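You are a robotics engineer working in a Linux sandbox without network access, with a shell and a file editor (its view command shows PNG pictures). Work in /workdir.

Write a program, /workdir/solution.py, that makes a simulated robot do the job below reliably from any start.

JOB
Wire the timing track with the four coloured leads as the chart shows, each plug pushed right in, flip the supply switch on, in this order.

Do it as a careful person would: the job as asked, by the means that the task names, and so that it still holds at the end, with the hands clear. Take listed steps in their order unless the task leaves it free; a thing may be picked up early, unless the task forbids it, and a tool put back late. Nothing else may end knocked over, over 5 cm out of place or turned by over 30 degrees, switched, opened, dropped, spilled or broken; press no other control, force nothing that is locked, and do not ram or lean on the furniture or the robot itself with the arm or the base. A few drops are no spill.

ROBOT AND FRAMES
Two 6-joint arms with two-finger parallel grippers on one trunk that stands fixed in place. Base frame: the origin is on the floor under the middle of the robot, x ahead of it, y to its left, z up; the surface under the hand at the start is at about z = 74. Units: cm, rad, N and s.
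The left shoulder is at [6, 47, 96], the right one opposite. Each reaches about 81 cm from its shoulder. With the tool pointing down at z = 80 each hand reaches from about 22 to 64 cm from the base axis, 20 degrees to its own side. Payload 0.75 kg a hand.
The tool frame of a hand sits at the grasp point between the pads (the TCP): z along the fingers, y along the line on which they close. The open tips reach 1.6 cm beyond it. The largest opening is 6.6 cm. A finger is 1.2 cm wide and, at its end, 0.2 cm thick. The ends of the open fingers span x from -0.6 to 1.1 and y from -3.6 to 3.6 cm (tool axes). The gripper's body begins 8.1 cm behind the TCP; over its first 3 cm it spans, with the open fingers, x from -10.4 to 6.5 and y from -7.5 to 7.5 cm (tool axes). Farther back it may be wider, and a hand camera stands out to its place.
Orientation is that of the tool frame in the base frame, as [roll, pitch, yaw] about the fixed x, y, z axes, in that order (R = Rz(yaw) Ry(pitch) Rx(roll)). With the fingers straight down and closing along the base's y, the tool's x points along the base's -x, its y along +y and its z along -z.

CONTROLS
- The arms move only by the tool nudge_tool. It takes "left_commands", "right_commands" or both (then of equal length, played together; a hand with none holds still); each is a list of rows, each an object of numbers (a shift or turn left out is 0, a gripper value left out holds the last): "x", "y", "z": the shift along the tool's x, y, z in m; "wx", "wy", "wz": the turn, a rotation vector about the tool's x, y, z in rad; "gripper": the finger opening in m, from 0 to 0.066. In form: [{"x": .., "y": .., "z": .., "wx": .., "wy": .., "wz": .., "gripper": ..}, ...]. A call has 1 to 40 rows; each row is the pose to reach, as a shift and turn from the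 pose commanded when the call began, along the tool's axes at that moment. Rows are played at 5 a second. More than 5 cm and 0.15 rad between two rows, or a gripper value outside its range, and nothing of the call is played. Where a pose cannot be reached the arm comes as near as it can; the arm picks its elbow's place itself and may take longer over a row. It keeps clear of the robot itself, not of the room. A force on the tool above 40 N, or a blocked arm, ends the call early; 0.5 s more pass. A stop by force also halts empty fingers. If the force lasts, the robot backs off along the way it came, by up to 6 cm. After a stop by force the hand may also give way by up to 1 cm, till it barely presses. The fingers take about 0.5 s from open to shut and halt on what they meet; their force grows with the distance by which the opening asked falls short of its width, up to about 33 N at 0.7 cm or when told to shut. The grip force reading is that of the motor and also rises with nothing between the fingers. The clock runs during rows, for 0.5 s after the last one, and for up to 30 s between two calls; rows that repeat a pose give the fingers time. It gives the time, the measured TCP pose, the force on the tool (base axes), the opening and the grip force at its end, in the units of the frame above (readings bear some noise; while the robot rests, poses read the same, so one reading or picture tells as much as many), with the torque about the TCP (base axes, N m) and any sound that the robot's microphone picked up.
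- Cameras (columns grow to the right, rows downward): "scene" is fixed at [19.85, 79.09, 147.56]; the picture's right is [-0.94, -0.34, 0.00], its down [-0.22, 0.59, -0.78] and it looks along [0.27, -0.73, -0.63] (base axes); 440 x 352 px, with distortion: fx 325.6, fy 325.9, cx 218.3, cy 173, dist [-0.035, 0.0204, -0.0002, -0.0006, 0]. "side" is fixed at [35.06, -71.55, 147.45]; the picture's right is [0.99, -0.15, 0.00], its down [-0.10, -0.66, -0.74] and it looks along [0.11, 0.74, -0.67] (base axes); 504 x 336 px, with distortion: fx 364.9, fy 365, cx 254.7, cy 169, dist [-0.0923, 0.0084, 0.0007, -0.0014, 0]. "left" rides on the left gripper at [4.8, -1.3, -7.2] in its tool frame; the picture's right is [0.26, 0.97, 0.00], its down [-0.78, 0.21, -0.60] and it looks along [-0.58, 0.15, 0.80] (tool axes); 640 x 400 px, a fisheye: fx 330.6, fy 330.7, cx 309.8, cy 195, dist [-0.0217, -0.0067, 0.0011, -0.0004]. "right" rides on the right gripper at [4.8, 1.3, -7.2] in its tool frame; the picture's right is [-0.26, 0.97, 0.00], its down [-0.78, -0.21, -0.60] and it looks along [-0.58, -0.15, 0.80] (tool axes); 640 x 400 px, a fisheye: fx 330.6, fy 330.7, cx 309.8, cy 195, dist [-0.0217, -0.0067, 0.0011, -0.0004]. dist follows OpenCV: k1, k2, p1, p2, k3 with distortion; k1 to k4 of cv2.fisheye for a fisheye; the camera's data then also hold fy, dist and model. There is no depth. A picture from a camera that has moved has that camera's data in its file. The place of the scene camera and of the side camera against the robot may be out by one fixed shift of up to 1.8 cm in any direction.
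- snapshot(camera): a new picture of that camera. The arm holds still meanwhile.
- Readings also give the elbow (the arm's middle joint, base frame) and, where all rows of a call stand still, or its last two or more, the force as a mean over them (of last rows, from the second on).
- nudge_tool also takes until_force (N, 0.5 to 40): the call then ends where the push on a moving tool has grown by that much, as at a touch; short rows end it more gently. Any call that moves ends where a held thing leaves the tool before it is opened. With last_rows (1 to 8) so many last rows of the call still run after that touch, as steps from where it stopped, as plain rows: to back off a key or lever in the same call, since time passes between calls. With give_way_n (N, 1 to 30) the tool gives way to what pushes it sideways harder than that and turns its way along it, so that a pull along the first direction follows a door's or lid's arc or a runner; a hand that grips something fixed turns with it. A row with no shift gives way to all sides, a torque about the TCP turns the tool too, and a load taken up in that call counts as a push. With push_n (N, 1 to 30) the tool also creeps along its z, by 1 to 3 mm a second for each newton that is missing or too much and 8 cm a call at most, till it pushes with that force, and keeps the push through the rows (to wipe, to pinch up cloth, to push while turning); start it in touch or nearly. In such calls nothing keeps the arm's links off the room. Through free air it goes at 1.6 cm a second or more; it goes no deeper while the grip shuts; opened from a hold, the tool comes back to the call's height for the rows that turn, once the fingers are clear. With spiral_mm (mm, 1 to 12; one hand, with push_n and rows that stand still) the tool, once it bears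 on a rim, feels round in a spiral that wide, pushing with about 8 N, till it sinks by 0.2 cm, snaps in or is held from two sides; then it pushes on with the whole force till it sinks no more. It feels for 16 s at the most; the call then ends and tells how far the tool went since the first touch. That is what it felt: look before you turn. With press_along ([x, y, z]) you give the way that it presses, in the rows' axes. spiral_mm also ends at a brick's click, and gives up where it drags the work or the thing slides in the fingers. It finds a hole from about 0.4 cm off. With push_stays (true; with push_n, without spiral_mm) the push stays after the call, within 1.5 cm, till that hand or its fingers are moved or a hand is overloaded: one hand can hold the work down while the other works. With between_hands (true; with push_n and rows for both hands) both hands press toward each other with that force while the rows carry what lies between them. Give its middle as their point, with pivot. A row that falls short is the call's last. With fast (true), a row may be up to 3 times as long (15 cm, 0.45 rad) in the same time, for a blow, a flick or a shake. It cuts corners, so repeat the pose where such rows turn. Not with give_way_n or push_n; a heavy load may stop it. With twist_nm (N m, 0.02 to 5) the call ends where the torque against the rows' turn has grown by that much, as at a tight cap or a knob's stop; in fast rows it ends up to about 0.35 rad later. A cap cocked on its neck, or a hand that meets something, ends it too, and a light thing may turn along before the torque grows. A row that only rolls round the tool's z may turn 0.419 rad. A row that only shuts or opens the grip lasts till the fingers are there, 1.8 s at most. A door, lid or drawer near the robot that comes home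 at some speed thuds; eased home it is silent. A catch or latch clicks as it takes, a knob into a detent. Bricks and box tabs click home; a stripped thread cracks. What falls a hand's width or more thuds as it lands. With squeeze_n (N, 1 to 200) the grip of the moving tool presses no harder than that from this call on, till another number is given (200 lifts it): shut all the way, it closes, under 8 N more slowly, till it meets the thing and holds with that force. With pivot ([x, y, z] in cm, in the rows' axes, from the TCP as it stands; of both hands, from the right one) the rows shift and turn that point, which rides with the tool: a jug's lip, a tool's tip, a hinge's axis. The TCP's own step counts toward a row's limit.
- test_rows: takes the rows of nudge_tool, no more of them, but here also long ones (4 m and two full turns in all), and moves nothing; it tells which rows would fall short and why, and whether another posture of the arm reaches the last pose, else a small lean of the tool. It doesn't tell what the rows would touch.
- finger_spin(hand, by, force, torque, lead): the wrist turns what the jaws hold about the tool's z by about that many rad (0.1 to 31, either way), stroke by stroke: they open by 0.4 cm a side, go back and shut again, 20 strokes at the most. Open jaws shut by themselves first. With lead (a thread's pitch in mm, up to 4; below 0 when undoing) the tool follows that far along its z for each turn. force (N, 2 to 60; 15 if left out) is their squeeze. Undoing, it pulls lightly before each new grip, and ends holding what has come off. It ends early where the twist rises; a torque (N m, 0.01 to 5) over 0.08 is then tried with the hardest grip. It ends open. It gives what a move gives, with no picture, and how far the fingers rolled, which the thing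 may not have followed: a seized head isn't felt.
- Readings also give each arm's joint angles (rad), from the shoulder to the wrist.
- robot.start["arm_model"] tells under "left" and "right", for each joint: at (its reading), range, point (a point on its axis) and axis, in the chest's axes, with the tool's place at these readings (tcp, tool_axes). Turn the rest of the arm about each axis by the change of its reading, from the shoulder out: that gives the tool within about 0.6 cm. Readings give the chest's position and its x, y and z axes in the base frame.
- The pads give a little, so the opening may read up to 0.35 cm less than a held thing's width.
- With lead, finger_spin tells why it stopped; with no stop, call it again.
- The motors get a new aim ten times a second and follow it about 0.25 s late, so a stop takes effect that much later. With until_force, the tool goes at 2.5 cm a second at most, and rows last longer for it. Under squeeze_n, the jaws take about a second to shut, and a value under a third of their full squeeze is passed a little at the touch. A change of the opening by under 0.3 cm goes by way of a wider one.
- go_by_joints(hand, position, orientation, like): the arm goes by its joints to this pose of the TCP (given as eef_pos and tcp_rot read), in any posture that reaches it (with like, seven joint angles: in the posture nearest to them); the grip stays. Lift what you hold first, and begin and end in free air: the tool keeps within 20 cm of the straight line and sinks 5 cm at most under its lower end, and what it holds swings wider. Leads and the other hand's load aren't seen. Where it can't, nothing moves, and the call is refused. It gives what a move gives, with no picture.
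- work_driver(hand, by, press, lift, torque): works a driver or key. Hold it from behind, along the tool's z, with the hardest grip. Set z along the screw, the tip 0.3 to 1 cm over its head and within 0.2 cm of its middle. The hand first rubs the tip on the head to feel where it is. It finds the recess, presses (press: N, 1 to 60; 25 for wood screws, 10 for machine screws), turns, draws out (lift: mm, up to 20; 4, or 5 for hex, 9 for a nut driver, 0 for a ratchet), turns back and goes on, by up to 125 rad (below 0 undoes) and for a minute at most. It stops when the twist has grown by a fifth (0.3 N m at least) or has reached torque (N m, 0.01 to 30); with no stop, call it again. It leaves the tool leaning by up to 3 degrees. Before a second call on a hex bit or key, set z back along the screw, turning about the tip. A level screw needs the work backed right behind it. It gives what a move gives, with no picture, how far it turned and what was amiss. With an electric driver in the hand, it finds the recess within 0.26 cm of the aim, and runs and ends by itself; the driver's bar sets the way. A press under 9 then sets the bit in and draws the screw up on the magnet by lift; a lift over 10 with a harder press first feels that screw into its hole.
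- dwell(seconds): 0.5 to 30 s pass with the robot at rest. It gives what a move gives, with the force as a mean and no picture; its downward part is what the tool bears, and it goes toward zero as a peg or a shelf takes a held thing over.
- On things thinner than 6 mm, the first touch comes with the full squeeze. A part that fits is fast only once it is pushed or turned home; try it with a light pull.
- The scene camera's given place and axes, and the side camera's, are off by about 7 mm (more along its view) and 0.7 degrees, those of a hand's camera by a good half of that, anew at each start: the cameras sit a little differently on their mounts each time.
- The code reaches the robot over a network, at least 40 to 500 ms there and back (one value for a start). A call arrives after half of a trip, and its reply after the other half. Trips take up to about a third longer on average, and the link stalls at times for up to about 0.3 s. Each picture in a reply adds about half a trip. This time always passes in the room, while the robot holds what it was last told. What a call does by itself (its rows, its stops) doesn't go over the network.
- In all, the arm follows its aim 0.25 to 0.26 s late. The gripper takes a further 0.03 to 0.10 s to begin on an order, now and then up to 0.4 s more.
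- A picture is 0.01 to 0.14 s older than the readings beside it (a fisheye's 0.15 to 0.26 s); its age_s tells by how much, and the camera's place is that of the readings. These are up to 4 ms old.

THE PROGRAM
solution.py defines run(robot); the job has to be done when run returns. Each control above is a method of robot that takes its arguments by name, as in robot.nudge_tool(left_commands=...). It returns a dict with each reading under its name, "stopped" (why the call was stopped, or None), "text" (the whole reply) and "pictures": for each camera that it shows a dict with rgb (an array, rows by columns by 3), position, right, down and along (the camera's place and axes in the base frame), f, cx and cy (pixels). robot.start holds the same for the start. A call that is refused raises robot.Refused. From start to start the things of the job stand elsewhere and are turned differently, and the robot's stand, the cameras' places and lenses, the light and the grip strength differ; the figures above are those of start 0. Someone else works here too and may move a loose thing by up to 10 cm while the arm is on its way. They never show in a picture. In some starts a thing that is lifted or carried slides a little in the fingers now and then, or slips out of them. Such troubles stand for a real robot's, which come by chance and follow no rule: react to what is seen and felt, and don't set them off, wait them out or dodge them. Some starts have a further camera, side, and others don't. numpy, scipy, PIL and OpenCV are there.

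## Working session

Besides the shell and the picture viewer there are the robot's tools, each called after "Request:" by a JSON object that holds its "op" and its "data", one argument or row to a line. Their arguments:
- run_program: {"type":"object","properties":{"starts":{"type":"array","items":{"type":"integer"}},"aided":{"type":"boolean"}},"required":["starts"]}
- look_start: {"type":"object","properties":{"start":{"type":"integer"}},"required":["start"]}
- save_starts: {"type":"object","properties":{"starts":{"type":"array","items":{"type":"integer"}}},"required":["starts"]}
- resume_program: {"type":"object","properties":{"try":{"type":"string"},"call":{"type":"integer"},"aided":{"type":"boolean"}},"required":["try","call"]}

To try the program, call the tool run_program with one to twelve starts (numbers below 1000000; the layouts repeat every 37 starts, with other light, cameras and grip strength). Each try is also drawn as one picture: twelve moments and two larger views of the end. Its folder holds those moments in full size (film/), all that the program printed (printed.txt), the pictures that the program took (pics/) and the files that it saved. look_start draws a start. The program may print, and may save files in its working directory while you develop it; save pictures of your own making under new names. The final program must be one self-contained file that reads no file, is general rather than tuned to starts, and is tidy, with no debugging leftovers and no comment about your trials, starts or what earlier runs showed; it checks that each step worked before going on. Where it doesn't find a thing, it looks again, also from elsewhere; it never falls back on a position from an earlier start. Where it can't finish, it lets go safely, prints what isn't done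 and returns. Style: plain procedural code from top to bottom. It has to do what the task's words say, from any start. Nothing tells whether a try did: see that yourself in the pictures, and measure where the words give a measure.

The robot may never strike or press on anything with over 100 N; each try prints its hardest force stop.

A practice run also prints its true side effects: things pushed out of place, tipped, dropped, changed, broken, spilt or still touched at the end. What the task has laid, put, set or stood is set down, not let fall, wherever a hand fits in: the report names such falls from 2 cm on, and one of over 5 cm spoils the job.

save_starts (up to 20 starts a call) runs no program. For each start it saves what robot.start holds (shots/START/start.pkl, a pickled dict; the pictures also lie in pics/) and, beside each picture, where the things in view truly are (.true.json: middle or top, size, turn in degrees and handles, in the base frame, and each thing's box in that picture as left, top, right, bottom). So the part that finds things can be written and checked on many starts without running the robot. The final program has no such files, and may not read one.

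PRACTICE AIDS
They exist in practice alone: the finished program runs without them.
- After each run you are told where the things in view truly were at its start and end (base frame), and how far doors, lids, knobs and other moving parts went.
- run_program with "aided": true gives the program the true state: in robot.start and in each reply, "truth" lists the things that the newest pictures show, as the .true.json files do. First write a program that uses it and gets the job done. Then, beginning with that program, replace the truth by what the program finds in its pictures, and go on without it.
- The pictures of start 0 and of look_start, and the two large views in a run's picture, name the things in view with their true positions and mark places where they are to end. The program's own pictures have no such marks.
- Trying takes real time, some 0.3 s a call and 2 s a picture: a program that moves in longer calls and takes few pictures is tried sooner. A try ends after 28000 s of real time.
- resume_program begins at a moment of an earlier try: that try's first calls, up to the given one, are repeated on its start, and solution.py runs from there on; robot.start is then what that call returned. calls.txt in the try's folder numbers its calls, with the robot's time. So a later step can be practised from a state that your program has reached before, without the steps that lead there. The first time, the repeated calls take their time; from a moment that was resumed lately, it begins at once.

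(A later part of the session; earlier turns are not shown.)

```bash
cd /workdir; cat src/a_model.py src/b_arm.py
```

```text
"""Wire the timing track as its chart shows, then switch the supply on.

Places are in cm, in the frame of the track's row of boxes: the origin lies on the table under
the supply's socket, x runs into the boxes, y along them to the left and z up. The hand cameras
find this frame from the print on the boxes, which also calibrates the arms as they work.
A plug's frame sits in the middle of its body's front face, with x along the pin.
"""
from collections import Counter, namedtuple
from contextlib import suppress
from functools import lru_cache
from itertools import product
from types import SimpleNamespace

import cv2
import numpy as np
from numpy.linalg import inv, norm
from scipy import ndimage
from scipy.spatial.transform import Rotation

# ---------------------------------------------------------------- the things of the job

# The chart: for each lead its socket on the timer, and the one on a gate or the supply.
CHART = {"green": ("1", "START"), "black": ("DC IN", "DC OUT"), "red": ("2", "FINISH"), "yellow": ("3", "SPLIT")}
# Boxes: x of the front, y of the middle, width, height.
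BOXES = {
    "START": (1.5, 51.0, 5.5, 7.5),
    "SPLIT": (1.5, 39.5, 5.5, 7.5),
    "timer": (0.0, 21.0, 19.9, 7.9),
    "supply": (0.0, 0.0, 8.8, 7.0),
    "FINISH": (1.5, -14.5, 5.5, 7.5),
}
# Sockets: box, y, radius of the hole.
SOCKETS = {
    "START": ("START", 51.0, 0.2),
    "SPLIT": ("SPLIT", 39.5, 0.2),
    "1": ("timer", 28.2, 0.2),
    "2": ("timer", 23.4, 0.2),
    "3": ("timer", 18.6, 0.2),
    "DC IN": ("timer", 13.8, 0.3),
    "DC OUT": ("supply", 0.0, 0.3),
    "FINISH": ("FINISH", -14.5, 0.2),
}
SOCKET_Z = 4.0
BOX_DEPTH = 12.0
TABLE_HEIGHT = 74.0  # in the base frame
TABLE_X, TABLE_Y = (-31.0, 2.5), (-32.0, 57.5)  # the free table before the boxes
# What stands on the table, by its lowest and highest corner: the boxes, the arches, the switch, the track, a tray.
OBSTACLES = np.array(
    [[[x, y - width / 2, 0], [BOX_DEPTH, y + width / 2, height]] for x, y, width, height in BOXES.values()]
    + [[[7, BOXES[gate][1] - 0.8, 0], [25, BOXES[gate][1] + 0.8, height]]
       for gate, height in (("START", 17.1), ("SPLIT", 16.1), ("FINISH", 11.6))]
    + [[[2.5, -1.2, 0], [5.7, 1.2, 8.4]], [[9, -19, 0], [23, 56, 9]], [[-6, -41, 0], [14, -20.5, 5]]])
# Print on the fronts: box, text, y of its middle, z of its base line, height of a capital.
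LABELS = [
    ("START", "START", 51.0, 6.05, 0.998),
    ("SPLIT", "SPLIT", 39.5, 5.99, 1.136),
    ("timer", "Skelvane", 25.76, 6.27, 1.113),
    ("timer", "LAP", 19.79, 6.27, 1.098),
    ("timer", "TIMER", 15.28, 6.27, 1.098),
    ("timer", "1", 28.2, 1.25, 1.166),
    ("timer", "2", 23.4, 1.25, 1.145),
    ("timer", "3", 18.6, 1.25, 1.145),
    ("timer", "DC IN", 13.8, 1.41, 0.846),
    ("supply", "12 V SUPPLY", 0.0, 5.65, 0.831),
    ("supply", "DC OUT", 0.0, 1.52, 0.594),
    ("FINISH", "FINISH", -14.5, 6.06, 0.984),
]
# The print's letters, 40 units high: width, and the strokes' middle lines.
GLYPHS = {
    " ": (16, ""),
    "1": (32, "8,32 18,37 17,3|8,3 26,3"),
    "2": (32, "6,32 12,37 21,37 26,32 24,24 8,9 5,3 26,3"),
    "3": (32, "6,32 11,37 21,37 26,30 21,23 15,21 22,19 26,12 23,5 13,3 6,8"),
    "A": (42, "6,3 21,39 36,3|12,14 30,13"),
    "C": (42, "35,31 31,36 21,37 10,34 6,20 10,7 21,2 31,5 35,10"),
    "D": (42, "8,3 8,37 24,36 33,31 36,18 32,7 20,3 8,3"),
    "E": (39, "32,37 8,36 8,3 33,3|8,20 30,20"),
    "F": (36, "8,3 8,36 30,37|8,18 29,18"),
    "H": (42, "8,3 8,37|34,2 34,37|7,21 35,21"),
    "I": (16, "8,3 8,37"),
    "L": (36, "8,37 8,3 30,3"),
    "M": (48, "7,3 9,38 24,4 39,38 41,3"),
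    "N": (42, "7,3 8,38 33,2 34,37"),
    "O": (45, "22,38 10,33 6,19 10,7 22,2 34,6 40,19 35,33 22,38"),
    "P": (39, "8,3 8,37 26,36 33,32 32,22 26,17 8,17"),
    "R": (42, "8,3 8,36 26,37 34,33 35,26 29,19 8,18|24,18 35,2"),
    "S": (39, "31,33 26,37 16,37 10,35 7,29 10,24 31,17 33,11 30,5 22,2 13,3 6,8"),
    "T": (36, "4,37 31,37|18,37 18,3"),
    "U": (42, "8,37 8,11 12,5 21,2 29,5 34,10 34,37"),
    "V": (39, "6,37 20,1 34,37"),
    "Y": (39, "6,38 19,17 32,38|20,19 19,3"),
    "a": (32, "8,25 16,29 24,25 26,4 29,3|24,17 7,14 6,5 13,2 24,8"),
    "e": (32, "6,16 27,17 23,26 16,28 9,25 5,16 9,5 17,2 24,5"),
    "k": (32, "8,38 7,3|24,27 9,12|17,17 26,3"),
    "l": (16, "8,38 8,3"),
    "n": (36, "8,28 8,3|9,23 19,28 26,27 28,21 28,3"),
    "v": (32, "5,27 16,1 27,28"),
}
KERNING = {"TA": -5, "LY": -6}
PRINT_SCALE = 25  # pixels a cm in the drawings of the fronts

PLUG_RADIUS, BODY_LENGTH, SLEEVE_LENGTH = 0.593, 3.0, 0.9
GRIP_POINT = np.array([-1.8, 0.0, 0.0])
LEAD_LENGTH = 45.3
# Pins: length, radius.
PINS = {"green": (1.4, 0.175), "yellow": (1.4, 0.175), "red": (1.4, 0.175), "black": (0.95, 0.275)}

# ---------------------------------------------------------------- the robot's hands

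MOVING_JOINTS = [0, 1, 3, 4, 5, 6]
WIDE, NARROW = 6.6, 2.7  # openings of the fingers
# Points of a finger in tool axes, with y counted outward from half the opening.
FINGER_TIP = np.array([0.49, 0.0, 1.55])
FINGER_EDGES = np.array([
    [[-1.78, 0.47, -3.2], [-0.05, 0.0, 1.55]],
    [[-0.05, 0.0, 1.55], [1.03, 0.0, 1.55]],
    [[0.9, 0.24, 1.59], [1.59, 1.65, -1.78]],
])
FINGER_PARTS = [
    np.array([[-0.05, 0.0, 1.55], [1.03, 0.0, 1.55], [-0.05, 0.15, 1.55], [1.0, 0.15, 1.55], [-2.45, 0.65, -5.05],
              [-2.45, 2.54, -5.05], [1.9, 0.57, -3.69], [1.85, 1.9, -3.0], [1.9, 2.54, -3.69]]),
    np.array([[x, y, z] for x, z in ((1.9, -3.69), (2.72, -4.6), (2.89, -5.02), (2.61, -5.58), (1.23, -8.0),
                                     (-2.45, -8.0), (-2.45, -5.05)) for y in (0.108 * (1.55 - z), 2.54)]),
]
# The rest of a hand, by lowest and highest corner: the fingers' rail, the wrist, and a camera on either side.
HAND_PARTS = np.array([[[-2.5, -7.5, -9.7], [1.5, 7.5, -7.3]], [[-3.5, -3.5, -20], [3.5, 3.5, -9.7]],
                       [[-11.5, -2.4, -13.5], [-3.5, 2.4, -10]], [[2.5, -3.0, -10.5], [6.5, 3.0, -7]]])
TRUNK_FRONT, TRUNK_TOP = 17.8, 83.6  # in the base frame: the robot keeps its hands out of this


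class GiveUp(Exception):
    """A step can't be done."""


# ---------------------------------------------------------------- poses

ABOUT_TURN = np.diag([-1.0, -1.0, 1.0, 1.0])


def turn(vector):
    return cv2.Rodrigues(np.asarray(vector, float))[0]


def rigid(position=(0, 0, 0), rotation=(0, 0, 0)):
    """A 4 x 4 pose from a position and a rotation vector or matrix."""
    pose = np.eye(4)
    pose[:3, :3] = turn(rotation) if np.ndim(rotation) == 1 else Rotation.from_matrix(rotation).as_matrix()
    pose[:3, 3] = position
    return pose


def carry(pose, points):
    return np.asarray(points, float) @ pose[:3, :3].T + pose[:3, 3]


def nudged(pose, step):
    """The pose shifted by step[:3] and turned about its own origin by step[3:], in the outer axes."""
    out = pose.copy()
    out[:3, 3] += step[:3]
    if len(step) > 3:
        out[:3, :3] = turn(step[3:]) @ pose[:3, :3]
    return out


def step_between(start, end):
    return np.r_[end[:3, 3] - start[:3, 3], Rotation.from_matrix(end[:3, :3] @ start[:3, :3].T).as_rotvec()]


def cross_matrix(v):
    return np.cross(np.eye(3), v)


def wrapped(angle):
    return (angle + np.pi) % (2 * np.pi) - np.pi


def tool_pose(tip, yaw=0.0, tilt=0.0, roll=0.0):
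    """The tool with the fingertips at tip, facing along yaw, the fingers tilted ahead and rolled about that way."""
    axes = turn([0, 0, yaw]) @ turn([roll, 0, 0]) @ turn([0, np.pi - tilt, 0])
    return rigid(tip - axes @ FINGER_TIP, axes)


def facing(tool):
    return np.arctan2(-tool[1, 0], -tool[0, 0])


def heading(plug):
    return np.arctan2(plug[1, 0], plug[0, 0])


def socket_place(name):
    box, y, _ = SOCKETS[name]
    return np.array([BOXES[box][0], y, SOCKET_Z])


def colour_for(socket):
    return next(colour for colour, sockets in CHART.items() if socket in sockets)


# ---------------------------------------------------------------- arms

OFFSET_SPREAD = np.radians([1.2, 1.0, 1.2, 3.0, 3.0, 4.0])
PLAY_SPREAD = np.array([0.2, 0.2, 0.2, 0.01, 0.01, 0.01])
# How far (rad) the joints come to rest behind their command, by weight and friction: turning forward, turning back.
LAGS = np.array([[3.5, -9, 1, 1, 1, 5], [-4.5, -34, -15.5, -1, -2, -5]]) / 1000
COMPLIANCE = np.array([10, 3.7, 3.7, 12, 8, 45]) / 1000  # of the joints, in rad for a N m


def set_up(robot):
    """All that is known about the robot and the table.

    cell.state holds the place and turn of the boxes in the base frame and, for each arm, the offsets
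    of its joint readings and the play that is left over at the tool; cell.cov is its covariance.
    """
    cell = SimpleNamespace(robot=robot, hands=[], state=np.zeros(28), fronts=draw_fronts(), seated={},
                           unchecked=[], popped=False, tries=Counter(), misses=Counter(), pulled=[], stops=0,
                           on_top=None, chance=np.random.default_rng(0))
    cell.cov = np.diag(np.r_[2.0, 2.0, 0.7, 0.02, OFFSET_SPREAD, PLAY_SPREAD, OFFSET_SPREAD, PLAY_SPREAD] ** 2)
    chest = rigid(robot.start["chest position"], np.transpose(robot.start["chest axes"]))
    for name, side, slot in (("left", 1, 4), ("right", -1, 16)):
        model = robot.start["arm_model"][name]
        at, limits, points, axes = (np.array(model[key])[MOVING_JOINTS] for key in ("at", "range", "point", "axis"))
        cell.hands.append(SimpleNamespace(
            name=name, side=side, offsets=slice(slot, slot + 6), play=slice(slot + 6, slot + 12),
            at=at, limits=limits, points=carry(chest, points),
            axes=axes / norm(axes, axis=1)[:, None] @ chest[:3, :3].T,
            home=chest @ rigid(model["tcp"], np.transpose(model["tool_axes"])), read=None, load=None,
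            lags=LAGS.copy(), ways=np.zeros(6)))
    take_readings(cell, robot.start)
    for hand in cell.hands:
        hand.aim = hand.read
        hand.mount = inv(hand.read) @ given_pose(robot.start["pictures"][hand.name])
    return cell


def take_readings(cell, reply):
    """Notes the readings. What is known of an arm's play fades as the arm moves. A pop is a plug coming out."""
    if "pop" in str(reply.get("heard")):
        cell.popped = True
        cell.unchecked += [socket for socket in cell.seated if socket not in cell.unchecked]
    for hand in cell.hands:
        turned = Rotation.from_euler("xyz", reply[hand.name + "_tcp_rot"]).as_matrix()
        read = rigid(reply[hand.name + "_eef_pos"], turned)
        if hand.read is not None:
            step = step_between(hand.read, read)
            kept = np.exp(-norm(step[:3]) / 30 - norm(step[3:]))
            cell.state[hand.play] *= kept
            cell.cov[hand.play] *= kept
            cell.cov[:, hand.play] *= kept
            cell.cov[hand.play, hand.play] += (1 - kept ** 2) * np.diag(PLAY_SPREAD ** 2)
        hand.read = read
        rounded = np.array(reply[hand.name + "_joint angles"])[MOVING_JOINTS]
        fine = solve_joints(hand, read, rounded)
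        hand.joints = rounded if fine is None else fine
        hand.width = reply[hand.name + "_gripper_width"]
        hand.force = np.array(reply[hand.name + "_contact_force"])


def forward(hand, joints):
    """The tool's pose in the base frame at these joint angles, and the joints' axes and points."""
    rotation, shift, axes, points = np.eye(3), np.zeros(3), [], []
    for axis, point, angle in zip(hand.axes, hand.points, joints - hand.at):
        axes.append(rotation @ axis)
        points.append(rotation @ point + shift)
        rotation = rotation @ turn(axis * angle)
        shift = points[-1] - rotation @ point
    pose = rigid(shift)
    pose[:3, :3] = rotation
    return pose @ hand.home, np.array(axes), np.array(points)


def solve_joints(hand, pose, joints):
    """The joint angles nearest to the given ones for a pose in the base frame, or None."""
    for _ in range(40):
        now, axes, points = forward(hand, joints)
        weight = np.array([1, 1, 1, 20, 20, 20])
        error = step_between(now, pose) * weight
        if norm(error) < 1e-3:
            return joints
        jacobian = np.c_[np.cross(axes, now[:3, 3] - points), axes].T * weight[:, None]
        step = np.linalg.solve(jacobian.T @ jacobian + 0.05 * np.eye(6), jacobian.T @ error)
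        joints = joints + step * min(1.0, 0.35 / abs(step).max())
    return None


def boxes_in_base(state):
    return rigid(state[:3], [0, 0, state[3]])


def true_tool(cell, hand, state=None):
    """Where the tool truly is."""
    state = cell.state if state is None else state
    pose = forward(hand, hand.joints + state[hand.offsets])[0]
    return nudged(inv(boxes_in_base(state)) @ pose, state[hand.play])


def posture(cell, hand, tool, near=None):
    """The joint readings at which the tool truly has this pose, or None.

    They lie near the given ones, else the elbow is up and the wrist bent down.
    """
    pose = boxes_in_base(cell.state) @ nudged(tool, -cell.state[hand.play])
    if near is None:
        reach = pose[:3, 3] - hand.points[1]
        near = np.array([-hand.side * np.arctan2(reach[1], reach[0]), 0.6, 1.7, 0.0, 0.85, 0.0])
        start, axes, _ = forward(hand, near)
        near[5] = wrapped(facing(pose) - facing(start)) * np.sign(axes[5, 2])
    joints = solve_joints(hand, pose, near + cell.state[hand.offsets])
    return None if joints is None else wrapped(joints - cell.state[hand.offsets])


def ease(hand, joints):
    """How far (rad) the arm is from a joint's stop, a straight elbow or wrist, or the trunk; below 0 it's too near."""
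    if joints is None:
        return -1.0
    to_stop = np.minimum(joints - hand.limits[:, 0], hand.limits[:, 1] - joints).min()
    x, _, z = carry(forward(hand, joints)[0], hand_points(NARROW)).T
    to_trunk = np.maximum(x - TRUNK_FRONT, z - TRUNK_TOP).min()
    return min(to_stop - 0.06, (joints[2] - 0.5) / 2, joints[4] - 0.15, 1.9 - abs(joints[3]), (to_trunk - 0.7) / 30)


def line(start, end, stride=3.0, swing=None):
    """Poses on the straight way between two, turning about the vertical by swing (else the short way)."""
    if swing is None:
        swing = wrapped(facing(end) - facing(start))
    rest = step_between(start, nudged(end, [0, 0, 0, 0, 0, -swing]))
    count = int(np.ceil(max(norm(rest[:3]) / stride, (abs(swing) + norm(rest[3:])) / 0.13, 1)))
    return [nudged(nudged(start, rest * part), [0, 0, 0, 0, 0, swing * part])
            for part in np.arange(1, count + 1) / count]


def swing_between(cell, hand, start, end):
    """The turn about the vertical between two true poses, the way round that the wrist allows."""
    swing = wrapped(facing(end) - facing(start))
    first, last = posture(cell, hand, start), posture(cell, hand, end)
    if first is None or last is None:
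        return swing
    by_joints = forward(hand, (first + last) / 2)[1][:, 2] @ (last - first)
    return by_joints + wrapped(swing - by_joints)


def way_through(cell, hand, tools, stride=3.0):
    return [tool for start, end in zip(tools, tools[1:])
            for tool in line(start, end, stride, swing_between(cell, hand, start, end))]


def within_reach(cell, hand, *tools, margin=0.0):
    """Whether the arm can take these poses and the straight ways between them."""
    return (all(ease(hand, posture(cell, hand, tool)) >= margin for tool in tools)
            and all(ease(hand, posture(cell, hand, tool)) > -0.03 for tool in way_through(cell, hand, tools)[::2]))


def lag_scale(hand, joints):
    """The shoulder's lag grows with the reach."""
    return np.r_[1, norm((forward(hand, joints)[0][:3, 3] - hand.points[1])[:2]) / 50, 1, 1, 1, 1]


def aim_for(hand, joints):
    """The pose to command so that the joints, turning the way they do, come to rest at these angles."""
    lags = (hand.lags[0] * (1 + hand.ways) + hand.lags[1] * (1 - hand.ways)) / 2
    return forward(hand, joints + lags * lag_scale(hand, joints))[0]


def realign(cell, hand):
    """Commands the hand's present pose in absolute terms, as rows count from a pose that a stop leaves unknown."""
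    hand.ways = np.zeros(6)
    hand.aim = aim_for(hand, hand.joints)
    try:
        reply = cell.robot.go_by_joints(
            hand=hand.name, position=hand.aim[:3, 3].tolist(), like=np.insert(hand.joints, 2, 0.0).tolist(),
            orientation=Rotation.from_matrix(hand.aim[:3, :3]).as_euler("xyz").tolist())
    except cell.robot.Refused:
        hand.aim = hand.read
    else:
        take_readings(cell, reply)
        trace_move(cell, hand, reply, 0, 'BY JOINTS')  #D


def play(cell, hand, aims, opening, wait):
    """Commands these poses in turn, and the opening after a wait of some rows. Gives the last reply's text."""
    aims = [aim for start, end in zip([hand.aim] + aims, aims) for aim in line(start, end, 4.8)]
    for first in range(0, len(aims), 40):
        rows = []
        for aim in aims[first:first + 40]:
            step = step_between(np.eye(4), inv(hand.aim) @ aim) / [100, 100, 100, 1, 1, 1]
            rows.append(dict(zip(("x", "y", "z", "wx", "wy", "wz"), map(float, step))))
            if opening is not None and len(rows) > wait:
                rows[-1]["gripper"] = min(float(opening) / 100, 0.066)
        try:
            reply = cell.robot.nudge_tool(**{hand.name + "_commands": rows})
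        except cell.robot.Refused as reason:
            raise GiveUp(f"a move was refused: {reason}") from reason
        hand.aim = aim
        take_readings(cell, reply)
        trace_move(cell, hand, reply, len(rows), '')  #D
        if reply["stopped"]:
            cell.stops += 1
            realign(cell, hand)
            raise GiveUp(f"the {hand.name} hand was stopped: {reply['stopped']}")
        if "out of reach" in reply["text"]:
            realign(cell, hand)
    return reply["text"]


def steer(cell, hand, path, opening=None, wait=0):
    """Leads the joints through these angles, against their friction. Gives the text of the reply."""
    aims = []
    for before, joints in zip([hand.joints] + path, path):
        hand.ways = np.clip(hand.ways + (joints - before) / 0.001, -1, 1)
        aims.append(aim_for(hand, joints))
    hand.target = path[-1]  #D
    return play(cell, hand, aims + aims[-1:], opening, wait)


def joint_path(cell, hand, tools, stride):
    """The joint angles on straight ways through true poses. A stretch out of reach is bridged by the joints."""
    path, skipped = [hand.joints], 0
    for tool in way_through(cell, hand, [true_tool(cell, hand), *tools], stride):
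        joints = posture(cell, hand, tool, path[-1])
        skipped += 1
        if ease(hand, joints) > -0.035 and abs(joints - path[-1]).max() < 0.6 * skipped:
            path += list(np.linspace(path[-1], joints, skipped + 1)[1:])
            skipped = 0
    if skipped:
        raise GiveUp(f"the {hand.name} arm doesn't reach that far")
    return path[1:]


def move(cell, hand, *tools, stride=3.0, opening=None, free=True):
    """Goes through these true poses. In free air it learns how far the joints trail, and checks that it got there."""
    start, path = hand.joints, joint_path(cell, hand, tools, stride)
    text = steer(cell, hand, path, opening)
    behind = (path[-1] - hand.joints) / lag_scale(hand, hand.joints)
    if free and abs(behind[:3]).max() < 0.015:
        turning = hand.ways * (abs(hand.ways) == 1) * (abs(path[-1] - start) > 0.002)
        hand.lags += (0.2 * abs(turning) + np.outer([0.1, -0.1], turning)) * np.clip(behind, -0.005, 0.005)
        hand.lags = np.clip(hand.lags, LAGS - 0.012, LAGS + 0.012)
    elif free:
        realign(cell, hand)
        if norm((true_tool(cell, hand) - tools[-1])[:3, 3]) < 2.5:
            text = move(cell, hand, tools[-1], stride=stride, free=False)
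        if norm((true_tool(cell, hand) - tools[-1])[:3, 3]) > 1.3:
            raise GiveUp(f"the {hand.name} hand is held back")
    return text


def shift(cell, hand, step, stride=1.5, **options):
    return move(cell, hand, nudged(true_tool(cell, hand), step), stride=stride, **options)


def yielding(cell, hand):
    """Which way the command must run ahead of the fingertips for them to bear straight on the boxes."""
    pose, axes, points = forward(hand, hand.joints)
    levers = np.cross(axes, carry(pose, FINGER_TIP) - points) @ boxes_in_base(cell.state)[:3, :3]
    way = levers.T @ (COMPLIANCE * levers[:, 0])
    return way / way[0]


def press(cell, hand, way, rows, **options):
    """Lets the robot press along a way by feel, after which the hand must be realigned. Gives the reply's text."""
    along = (true_tool(cell, hand)[:3, :3].T @ way / norm(way)).tolist()
    reply = cell.robot.nudge_tool(**{hand.name + "_commands": [{}] * rows}, press_along=along, **options)
    take_readings(cell, reply)
    trace_move(cell, hand, reply, rows, options)  #D
    return reply["text"]


def set_opening(cell, hand, opening):
    """Lets the arm relax where it is, then opens or shuts the fingers."""
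    hand.ways = np.zeros(6)
    steer(cell, hand, [hand.joints] * 4, opening, wait=2)


def distance_to_obstacles(points, seated=()):
    """How far points are from what stands on the table and from the plugs in these sockets."""
    plug = np.array([[-BODY_LENGTH - SLEEVE_LENGTH, -PLUG_RADIUS, -PLUG_RADIUS], [0, PLUG_RADIUS, PLUG_RADIUS]])
    boxes, points = np.array([*OBSTACLES, *(plug + socket_place(socket) for socket in seated)]), points[:, None]
    return norm(np.maximum(np.maximum(boxes[:, 0] - points, points - boxes[:, 1]), 0), axis=2).min(1)


@lru_cache
def hand_points(opening):
    points = [np.stack(np.meshgrid(*(np.linspace(low, high, int((high - low) / 1.5) + 2) for low, high in part.T)), -1)
              for part in HAND_PARTS]
    for part in FINGER_PARTS:
        for side in (1, -1):
            corners = finger_points(part, side, opening)
            points.append(np.linspace(corners, corners[2], 6))
    return np.vstack([part.reshape(-1, 3) for part in points])


def clearance(cell, tool, opening):
    return distance_to_obstacles(carry(tool, hand_points(round(opening, 1))), cell.seated).min()


def travel(cell, hand, goal, opening):
    """Takes an empty hand to a pose, by a way above and before the boxes if the straight one is tight."""
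    start = true_tool(cell, hand)
    wide = max(opening, hand.width)
    least = min(2.0, clearance(cell, start, wide), clearance(cell, goal, wide)) - 0.2
    for height, back in ((0, 9), (8, -8), (12, -14), (20, -18)):
        stops = [nudged(tool, [min(back - tool[0, 3], 0), 0, max(height - tool[2, 3], 0)]) for tool in (start, goal)]
        if all(clearance(cell, tool, wide) > least for tool in line(*stops, swing=swing_between(cell, hand, *stops))):
            break
    stops = [stop for stop, end in zip(stops, (start, goal)) if norm(stop - end) > 0]
    move(cell, hand, *stops, goal, stride=4.0, opening=opening)
```

```bash
cd /workdir; cat src/c_see.py src/e_look.py
```

```text
# ---------------------------------------------------------------- pictures

def given_pose(picture):
    return rigid(picture["position"], np.transpose([picture["right"], picture["down"], picture["along"]]))


def project(view, points, pose=None):
    """Pixels of points, seen from the view's own pose or another."""
    x, y, z = np.moveaxis(carry(inv(view.pose if pose is None else pose), points), -1, 0)
    lens = view.lens
    k = lens.get("dist", np.zeros(5))
    if lens.get("model") == "fisheye":
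        radius = np.hypot(x, y) + 1e-9
        angle = np.arctan2(radius, z)
        square = np.minimum(angle, 1.5) ** 2
        scale = angle * (1 + square * (k[0] + square * (k[1] + square * (k[2] + square * k[3])))) / radius
    else:
        z = np.maximum(z, 1e-3)
        square = np.minimum((x * x + y * y) / z ** 2, 1.5)
        scale = (1 + square * (k[0] + square * (k[1] + square * k[4]))) / z
    return np.stack([lens["f"] * scale * x + lens["cx"], lens.get("fy", lens["f"]) * scale * y + lens["cy"]], -1)


def sample(image, pixels, outside=0):
    """The image's values at pixels, given as rows by columns by 2."""
    pixels = np.clip(pixels, -1e4, 1e4).astype(np.float32)
    return cv2.remap(image.astype(np.float32, copy=False), pixels, None, cv2.INTER_LINEAR, borderValue=outside)


def shadow(view, solids, pose=None, margin=0):
    """The mask of the pixels that convex solids, given by their corners, cover."""
    mask = np.zeros(view.grey.shape, np.uint8)
    for corners in solids:
        parts = np.linspace(0, 0.5, 4)[:, None, None, None]
        points = corners[None, :, None] * parts + corners[None, None] * (1 - parts)
        pixels = np.clip(project(view, points.reshape(-1, 3), pose), -2000, 2000)
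        cv2.fillConvexPoly(mask, cv2.convexHull(np.round(pixels * 8).astype(np.int32)), 1, shift=3)
    return grown(mask, margin)


def grown(mask, margin):
    disc = cv2.getStructuringElement(cv2.MORPH_ELLIPSE, (2 * margin + 1, 2 * margin + 1))
    return cv2.dilate(mask.astype(np.uint8), disc) > 0


def finger_points(points, side, width):
    return (points + [0, width / 2, 0]) * [1, side, 1]


def make_view(picture, pose):
    rgb = picture["rgb"].astype(np.float32)
    lens = {key: value for key, value in picture.items() if key != "rgb"}
    return SimpleNamespace(rgb=rgb, grey=cv2.cvtColor(rgb, cv2.COLOR_RGB2GRAY), lens=lens, pose=pose)


def look(cell, hand):
    """A new picture of the hand's camera, with the pixels that its nearer finger and both fingers hide."""
    picture = cell.robot.snapshot(camera=hand.name)["pictures"][hand.name]
    view = make_view(picture, true_tool(cell, hand) @ hand.mount)
    mask_fingers(view, hand)
    sort_colours(view)
    trace_view(view, hand)  #D
    return view


def mask_fingers(view, hand):
    near, far = (shadow(view, [finger_points(part, side, hand.width) for part in FINGER_PARTS], hand.mount, 2)
                 for side in (-hand.side, hand.side))
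    rows, columns = np.indices(view.grey.shape)
    rim = np.hypot(columns - view.lens["cx"], rows - view.lens["cy"]) > 0.98 * view.lens["f"]
    view.near_finger, view.hidden = near, near | far | rim


def find_edges(image, pixels, normals, reach):
    """Along each normal: how far away the image falls most steeply, and how steeply (per pixel).

    In a colour image, the fall is that from the colour at the inner end to the one at the outer end.
    """
    steps = np.arange(-reach - 1, reach + 1.01, 0.25)
    profiles = sample(image, pixels[:, None] + steps[:, None] * normals[:, None])
    if profiles.ndim == 3:
        contrast = profiles[:, :4].mean(1) - profiles[:, -4:].mean(1)
        profiles = np.einsum("nsc,nc->ns", profiles, contrast / (norm(contrast, axis=1)[:, None] + 1e-6))
    fall = -4 * ndimage.gaussian_filter1d(profiles, 2.5, axis=1, order=1, mode="nearest")[:, 3:-3]
    best = fall.argmax(1)
    inside = (best > 0) & (best < fall.shape[1] - 1)
    return steps[3:-3][best], fall.max(1) * inside


def fit_edges(pixels_at, guess, spread, found, normals, weights, tolerance):
    """The parameters, near zero within spread, that lay pixels_at(parameters) on the edges found."""
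    for _ in range(4):
        pixels = pixels_at(guess)
        misses = ((found - pixels) * normals).sum(1)
        jacobian = np.stack([((pixels_at(guess + 1e-4 * unit) - pixels) * normals).sum(1) / 1e-4
                             for unit in np.eye(len(guess))], 1)
        trust = weights / (tolerance ** 2 * (1 + (misses / tolerance) ** 2 / 2) ** 2)
        information = jacobian.T * trust @ jacobian + np.diag(spread ** -2.0)
        guess = guess + np.linalg.solve(information, jacobian.T @ (trust * misses) - guess / spread ** 2)
    return guess, misses


def calibrate_mount(hand, view):
    """Finds how the camera sits on the hand from the outline of the open fingers. Tells whether that worked."""
    points, ahead = [], []
    for side in (1, -1):
        for (start, end), count in zip(finger_points(FINGER_EDGES, side, hand.width), (16, 5, 16)):
            points.append(np.linspace(start, end, count + 2)[1:-1])
            ahead.append(points[-1] + 1e-3 * side * (end - start))
    points, ahead = np.vstack(points), np.vstack(ahead)

    def pixels_at(step, where=points):
        return project(view, where, nudged(hand.mount, step))

    def normals_at(step):
        along = pixels_at(step, ahead) - pixels_at(step)
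        return along[:, ::-1] * [1, -1] / norm(along, axis=1)[:, None]

    soft = cv2.GaussianBlur(np.minimum(view.grey, 140), (0, 0), 2)
    shifts = np.mgrid[-1:1.01:0.125, -1:1.01:0.125, -1.2:1.21:0.2].reshape(3, -1).T
    pixels, normals = project(view, points - shifts[:, None], hand.mount), normals_at(np.zeros(6))
    contrast = sample(soft, pixels + 4 * normals) - sample(soft, pixels - 4 * normals)
    step = np.r_[shifts[contrast.mean(1).argmax()], 0, 0, 0]
    spread = np.array([0.4, 0.4, 0.4, 0.004, 0.004, 0.004])
    for reach in (7, 3, 2):
        pixels, normals = pixels_at(step), normals_at(step)
        away, steepness = find_edges(-view.grey, pixels, normals, reach)
        step, misses = fit_edges(pixels_at, step, spread, pixels + away[:, None] * normals, normals,
                                 steepness > 6, reach / 4)
    if np.mean((steepness > 6) & (abs(misses) < 0.8)) < 0.75:
        return False
    hand.mount = nudged(hand.mount, step)
    return True


# ---------------------------------------------------------------- finding the boxes

def lay_out(text):
    """The letters of a text as lists of strokes, about the middle of its base line, one unit high."""
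    letters, x = [], 0
    for index, letter in enumerate(text):
        width, strokes = GLYPHS[letter]
        if strokes:
            letters.append([np.array([point.split(",") for point in stroke.split()], float) + [x, 0]
                            for stroke in strokes.split("|")])
        x += width + KERNING.get(text[index:index + 2], 0)
    return [[(stroke - [x / 2, 0]) / 40 for stroke in strokes] for strokes in letters]


def draw_fronts():
    """For each box a drawing of its front, and the marks on it (letters and sockets) to look for."""
    fronts, fine, border = [], 4 * PRINT_SCALE, 3.0
    for box, (x, middle, width, height) in BOXES.items():
        corner = np.array([middle + width / 2 + border, height + border])
        size = np.round(np.array([width + 2 * border, height + 2 * border]) * PRINT_SCALE).astype(int)
        ink = np.zeros(4 * size[::-1], np.uint8)
        marks = []
        for _, text, y, z, tall in (label for label in LABELS if label[0] == box):
            for strokes in lay_out(text):
                strokes = [stroke * [-tall, tall] + [y, z] for stroke in strokes]
                lines = [np.round(((corner - stroke) * fine + 1.5) * 8).astype(np.int32) for stroke in strokes]
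                cv2.polylines(ink, lines, False, 255, round(0.18 * tall * fine), shift=3)
                ends = np.vstack(strokes)
                marks.append((np.r_[x, (ends.min(0) + ends.max(0)) / 2], None))
        drawing = ink.astype(np.float32) / 255
        z, y = corner[::-1, None, None] - (np.indices(drawing.shape) - 1.5) / fine
        for name, (owner, place, radius) in SOCKETS.items():
            if owner == box:
                distance = np.hypot(y - place, z - SOCKET_Z)
                ring, hole = (0.1, -0.5) if box in ("timer", "supply") else (0.45, -0.1)
                drawing[distance < radius + 0.11] = ring
                drawing[distance < radius] = hole
                marks.append((socket_place(name), name))
        plain = (abs(y - middle) < width / 2 - 0.25) & (z > 0.3) & (z < height - 0.2)
        fronts.append(SimpleNamespace(
            corner=np.r_[x, corner], marks=marks, plain=plain[::4, ::4],
            drawing=cv2.resize(drawing, None, fx=0.25, fy=0.25, interpolation=cv2.INTER_AREA)))
    return fronts


def match_mark(view, hidden, front, place, socket, doubt):
    """Looks for a mark as far around its place as the doubt about the camera's pose asks.

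    Gives its shift on the front, the noise of that, and how the shift depends on the camera's pose.
    """
    ray = place - view.pose[:3, 3]
    grain = norm(ray) / view.lens["f"] * np.hypot(1, ray[1:] / ray[0])
    if ray[0] < 0.45 * norm(ray) or grain.max() > (0.12 if socket else 0.17):
        return None
    jacobian = np.c_[-ray[1:] / ray[0], np.eye(2)] @ np.c_[-np.eye(3), cross_matrix(ray)]
    search = np.clip(3.5 * np.sqrt(np.diag(jacobian @ doubt @ jacobian.T).max()), 0.25, 7.0)
    if socket and search > 1.5:
        return None
    half = [0.56, 0.56] if socket else [np.clip(1.5 * search, 0.64, 2.0), 0.8]
    (wide, tall), reach = np.round(np.array(half) * PRINT_SCALE).astype(int), int(search * PRINT_SCALE)
    column, row = np.round((front.corner - place)[1:] * PRINT_SCALE).astype(int)
    skip = 2 if search > 1.5 else 1
    reach -= reach % skip
    rows, columns = np.mgrid[row - tall - reach:row + tall + reach + 1:skip,
                             column - wide - reach:column + wide + reach + 1:skip]
    if not -100 < project(view, place)[0] < view.grey.shape[1] + 100:
        return None
    pixels = project(view, front.corner - np.dstack([0 * rows, columns, rows]) / PRINT_SCALE)
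    seen = (sample(hidden, pixels, 1) < 0.01).astype(np.float32)
    if not seen.any():
        return None
    blur = np.maximum(0.9 * grain * PRINT_SCALE, skip - 0.4)
    window = np.s_[row - tall:row + tall + 1:skip, column - wide:column + wide + 1:skip]
    pattern = cv2.GaussianBlur(front.drawing, (0, 0), sigmaX=blur[0], sigmaY=blur[1])[window]
    scores = masked_correlation(sample(view.grey, pixels), seen, pattern, front.plain[window].astype(np.float32))
    v, u = np.unravel_index(scores.argmax(), scores.shape)
    near = scores[max(v - 1, 0):v + 2, max(u - 1, 0):u + 2]
    if scores[v, u] < 0.7 or near.shape != (3, 3) or near.min() == 0:
        return None
    mixed = (near[0, 2] + near[2, 0] - near[0, 0] - near[2, 2]) / 4
    bend = np.array([[2 * near[1, 1] - near[1, 0] - near[1, 2], mixed],
                     [mixed, 2 * near[1, 1] - near[0, 1] - near[2, 1]]])
    if np.linalg.eigvalsh(bend)[0] < 0.002:
        return None
    peak = np.array([u, v]) + np.linalg.solve(bend, [near[1, 2] - near[1, 0], near[2, 1] - near[0, 1]]) / 2
    noise = np.diag((0.006 if socket else 0.015) ** 2 + (0.15 * grain) ** 2 + (0.02 * search) ** 2)
    noise += 0.15 * (1 - scores[v, u]) * inv(bend) * (skip / PRINT_SCALE) ** 2
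    return SimpleNamespace(shift=(reach - peak * skip) / PRINT_SCALE, noise=noise, jacobian=jacobian,
                           score=scores[v, u], socket=socket, place=place)


def masked_correlation(image, seen, pattern, valid):
    """Normalised correlation over the pixels that count in both; 0 where too little of the pattern is seen."""
    def total(a, b):
        return cv2.matchTemplate(a * seen, b * valid, cv2.TM_CCORR).astype(float)

    image = image - image[seen > 0].mean()
    count = np.maximum(total(seen, valid), 1)
    image_sum, pattern_sum = total(image, valid), total(seen, pattern)
    image_power = total(image ** 2, valid) - image_sum ** 2 / count
    pattern_power = total(seen, pattern ** 2) - pattern_sum ** 2 / count
    product = total(image, pattern) - image_sum * pattern_sum / count
    enough = (pattern_power > 0.45 * valid.sum() * pattern[valid > 0].var()) & (image_power > 4 * count)
    return np.where(enough, product / np.sqrt(np.maximum(image_power * pattern_power, 1e-6)), 0)


def consensus(matches, step, doubt):
    """The change of the camera's pose that most matches agree on, its covariance, and these matches."""
    best = (np.zeros(6), doubt, [])
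    matches = sorted(matches, key=lambda match: -match.score)
    for seed in matches[:8]:
        mean, cov, agreed = np.zeros(6), doubt, []
        for match in [seed] + [other for other in matches if other is not seed]:
            surprise = match.shift + match.jacobian @ (step - mean)
            weight = inv(match.jacobian @ cov @ match.jacobian.T + match.noise)
            if surprise @ weight @ surprise < 16:
                gain = cov @ match.jacobian.T @ weight
                mean, cov = mean + gain @ surprise, cov - gain @ match.jacobian @ cov
                agreed.append(match)
        if sum(match.score ** 4 for match in agreed) > sum(match.score ** 4 for match in best[2]):
            best = (mean, cov, agreed)
    return best


def locate(cell, hand, view, covered=False):
    """Corrects the view's pose and the arm's calibration by the print in the picture. Gives the marks used."""
    expected = true_tool(cell, hand) @ hand.mount
    jacobian = np.stack([step_between(expected, true_tool(cell, hand, cell.state + 1e-4 * unit) @ hand.mount) / 1e-4
                         for unit in np.eye(len(cell.state))], 1)
    doubt = left = jacobian @ cell.cov @ jacobian.T
    hidden, step = (view.hidden | covered).astype(np.float32), np.zeros(6)
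    for attempt in range(4):
        view.pose = nudged(expected, step)
        matches = [match_mark(view, hidden, front, place, socket, left)
                   for front in cell.fronts for place, socket in front.marks]
        before = step
        step, left, agreed = consensus([match for match in matches if match], step, doubt)
        if not agreed or (attempt and norm((step - before) * [1, 1, 1, 15, 15, 15]) < 0.1):
            break
    if len(agreed) < (2 if np.trace(doubt[:3, :3]) < 0.3 else 5):
        view.pose = expected
        return []
    gain = cell.cov @ jacobian.T @ inv(doubt)
    cell.state += gain @ step
    cell.cov -= gain @ (doubt - left) @ gain.T
    cell.cov = (cell.cov + cell.cov.T) / 2
    view.pose = nudged(expected, step)
    cell.state[hand.play] += step_between(true_tool(cell, hand), view.pose @ inv(hand.mount))
    cell.cov[hand.play, hand.play] += np.diag((0.15 * PLAY_SPREAD) ** 2)
    return agreed


def find_timer(cell, pictures):
    """Sets the boxes' frame roughly, from the teal timer in these pictures. Tells whether it's seen."""
    _, middle, width, height = BOXES["timer"]
    x, y = np.mgrid[25:95:0.5, -60:60:0.5]
    votes = np.zeros(x.shape, np.float32)
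    for picture in pictures:
        view = make_view(picture, given_pose(picture))
        red, green, blue = np.moveaxis(cv2.GaussianBlur(view.rgb, (0, 0), 1), -1, 0)
        teal = (np.minimum(green, blue) - red > 0.25 * green + 4) & (blue > 0.92 * green) & (blue < 1.35 * green)
        for z in TABLE_HEIGHT + height * np.array([0.1, 0.5, 0.9]):
            votes += sample(teal, project(view, np.dstack([x, y, 0 * x + z]))) / 3
    fit = cv2.blur(votes, (int(2 * width), 17)) - cv2.blur(votes, (int(2 * width) + 20, 37))
    best = np.unravel_index(fit.argmax(), fit.shape)
    if fit[best] > 0.25:
        cell.state[:3] = x[best] - BOX_DEPTH / 2, y[best] - middle, TABLE_HEIGHT
    return fit[best] > 0.25


# ---------------------------------------------------------------- looking around

TILT = 0.35  # of the fingers, ahead from the vertical
PLAN_STEP = 0.2  # cm between the points of the plan of the table
# From where each hand reads the print at first: x, y and z of the fingertips, and the way it faces.
LOOKOUTS = {
    "left": [(-13, 27, 10, -0.26), (-10, 36, 7, 0.3), (-15, 33, 12, -0.4), (-13, 24, 11, 0.0), (-12, 42, 10, 0.0)],
    "right": [(-13, 2, 10, 0.26), (-10, 3, 7, 0.7), (-15, 6, 12, 0.5), (-13, -3, 11, 0.4), (-12, 9, 10, 0.3)],
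}


def park(cell, hand, inward=0.26):
    """Raises the open hand over its own side of the table, out of the other one's way."""
    tool = tool_pose(np.array([36, hand.side * 34, TABLE_HEIGHT + 29]), -hand.side * inward)
    tool = inv(boxes_in_base(cell.state)) @ tool
    if norm(step_between(true_tool(cell, hand), tool) * [1, 1, 1, 20, 20, 20]) > 3:
        travel(cell, hand, tool, WIDE)


def make_room(cell, hand):
    park(cell, cell.hands[hand.side > 0])


def get_bearings(cell):
    """Finds how the cameras sit on the hands, and where the boxes are for either arm."""
    pictures = cell.robot.start["pictures"]
    for hand in cell.hands:
        hand.calibrated = calibrate_mount(hand, make_view(pictures[hand.name], None))
        realign(cell, hand)
    for inward in (0.26, 0.6, 0.0, 0.26):
        found = find_timer(cell, pictures.values())
        for hand in cell.hands:
            park(cell, hand, inward)
        if found:
            break
        pictures = {name: cell.robot.snapshot(camera=name)["pictures"][name] for name in pictures}
    else:
        raise GiveUp("the timer isn't to be seen")
    for hand in cell.hands:
        calibrate_arm(cell, hand)
        park(cell, hand)


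def calibrate_arm(cell, hand):
    """Looks at the print until two views in a row bear each other out."""
    before, agreeing = (cell.state.copy(), cell.cov.copy()), 0
    for *tip, yaw in LOOKOUTS[hand.name] * 2:
        travel(cell, hand, tool_pose(np.array(tip), yaw, TILT), WIDE)
        view = look(cell, hand)
        hand.calibrated = hand.calibrated or calibrate_mount(hand, view)
        agreeing = agreeing + 1 if hand.calibrated and len(locate(cell, hand, view)) >= 6 else 0
        if agreeing == 2:
            return
        if not agreeing:
            cell.state[:], cell.cov[:] = before
    raise GiveUp(f"the {hand.name} camera doesn't find the boxes")


def seated_shadow(cell, view):
    return shadow(view, [part + socket_place(socket) for socket, colour in cell.seated.items()
                         for part in plug_solids(colour)[:3]], margin=2)


def look_at_boxes(cell, hand):
    view = look(cell, hand)
    view.marks = locate(cell, hand, view, seated_shadow(cell, view))
    return view


def look_at_table(cell, hand):
    """A view in which neither the boxes nor the plugs in them count as leads."""
    view = look_at_boxes(cell, hand)
    near = [box for box in OBSTACLES if (box.mean(0) - view.pose[:3, 3]) @ view.pose[:3, 2] > 0]
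    view.colours["black"] &= ~shadow(view, [np.array(list(product(*box.T))) for box in near])
    for socket, colour in cell.seated.items():
        view.colours[colour] &= ~shadow(view, [plug_solids(colour)[0] + socket_place(socket)], margin=4)
    return view


def empty_sockets(cell, colour):
    return [socket for socket in CHART[colour] if socket not in cell.seated]


def survey(cell, aside):
    """Looks over the table with both hands. Draws a plan of each colour, and notes the loose plugs."""
    x, y = np.mgrid[TABLE_X[0]:TABLE_X[1]:PLAN_STEP, TABLE_Y[0]:TABLE_Y[1]:PLAN_STEP]
    places = np.dstack([x, y, 0 * x + 0.3])
    cell.plan, nearest, plugs = {colour: np.zeros(x.shape, np.float32) for colour in CHART}, 0 * x + 56, []
    for hand in sorted(cell.hands, key=lambda hand: hand.read[2, 3]):
        for ahead, tilt in ((-16.5, 0.03), (-26, -0.16)):
            tip = np.array([ahead, 16 + hand.side * (18 + aside), 32])
            travel(cell, hand, tool_pose(tip, -hand.side * (0.26 + 0.02 * aside), tilt), WIDE)
            view = look_at_table(cell, hand)
            pixels, distance = project(view, places), norm(places - view.pose[:3, 3], axis=2)
            better = (sample(grown(view.hidden, 2), pixels, 1) < 0.01) & (distance < nearest)
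            nearest[better] = distance[better]
            for colour in CHART:
                cell.plan[colour][better] = sample(view.colours[colour], pixels)[better]
                if empty_sockets(cell, colour):
                    plugs += spot_plugs(view, colour)
    dark = np.pad(cell.plan["black"], 11, "edge")
    cell.plan["black"] = cv2.morphologyEx(dark, cv2.MORPH_TOPHAT, np.ones((11, 11)))[11:-11, 11:-11]
    cell.loose = {colour: [] for colour in CHART}
    for plug in sorted(plugs, key=lambda plug: -plug.clarity):
        known = cell.loose[plug.colour]
        if (len(known) < len(empty_sockets(cell, plug.colour))
                and all(norm(other.pose[:3, 3] - plug.pose[:3, 3]) > 5 for other in known)):
            known.append(plug)
            say('plug', plug.colour, pose_text(plug.pose), plug.clarity, 'crowd', plug_crowding(cell, plug))  #D


def on_plan(plan, points):
    return sample(plan, (points[..., 1::-1] - [TABLE_Y[0], TABLE_X[0]]) / PLAN_STEP)


def crowding(cell, colour, spot, length=1.0, width=1.7):
    """How much of the room about a spot on a lead is taken by other leads, or by its own turns."""
    along, across = np.mgrid[-length:length:11j, -width:width:21j]
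    points = carry(spot, np.dstack([along, across, 0 * along]))
    return np.max([on_plan(plan, points) * ((name != colour) | (abs(across) > 1.2))
                   for name, plan in cell.plan.items()], axis=0).mean()


def plug_crowding(cell, plug):
    """How much is in the way of the fingers at a plug, or would be lifted by its nose."""
    return max(crowding(cell, plug.colour, plug.pose @ rigid(GRIP_POINT)),
               0.3 * crowding(cell, plug.colour, plug.pose @ rigid([0.3, 0, 0]), 1.1, 1.2))


def follow_lead(cell, colour, spot):
    """Spots along a lead, a cm apart, back from the given one and as far as the lead can be made out."""
    plan = cv2.GaussianBlur(cell.plan[colour], (0, 0), 1)
    spots, unseen = [rigid([*spot[:2, 3], 0.2], [0, 0, heading(spot)])], 0
    bends = np.linspace(-0.6, 0.6, 25)
    ways = -np.c_[np.cos(bends), np.sin(bends), 0 * bends]
    while len(spots) < LEAD_LENGTH and unseen < 3:
        scores = on_plan(plan, carry(spots[-1], ways[:, None] * np.linspace(0.5, 2, 7)[:, None])).mean(1)
        best = (scores - 0.2 * abs(bends)).argmax()
        unseen = unseen + 1 if scores[best] < 0.15 else 0
        spots.append(spots[-1] @ rigid(ways[best], [0, 0, bends[best]]))
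    return spots[:len(spots) - unseen]


def trace_from(cell, plug):
    """The spots along a plug's lead, and the numbers of those at which it meets another."""
    spots = follow_lead(cell, plug.colour, plug.pose @ rigid([-BODY_LENGTH - SLEEVE_LENGTH, 0, 0]))
    return spots, [number for number, spot in enumerate(spots) if crowding(cell, plug.colour, spot, 0.5, 0.7) > 0.04]


def lost_end(cell, colour, known):
    """Where a lead passes out of sight, on the longest stretch that leads away from its known end; or None."""
    seeds = np.argwhere(cell.plan[colour] > 0.6) * PLAN_STEP + [TABLE_X[0], TABLE_Y[0]]
    seeds = seeds[(seeds[:, 0] > TABLE_X[0] + 3) & (seeds[:, 0] < -3) & (seeds[:, 1] < TABLE_Y[1] - 3)]
    longest = []
    for x, y in cell.chance.permutation(seeds)[:25]:
        end = follow_lead(cell, colour, rigid([x, y, 0], [0, 0, cell.chance.uniform(0, 2 * np.pi)]))[-1]
        longest = max(longest, follow_lead(cell, colour, end @ ABOUT_TURN), key=len)
    if len(longest) < 8:
        return None
    return max(longest[0], longest[-1] @ ABOUT_TURN, key=lambda end: norm(end[:3, 3] - known))
```

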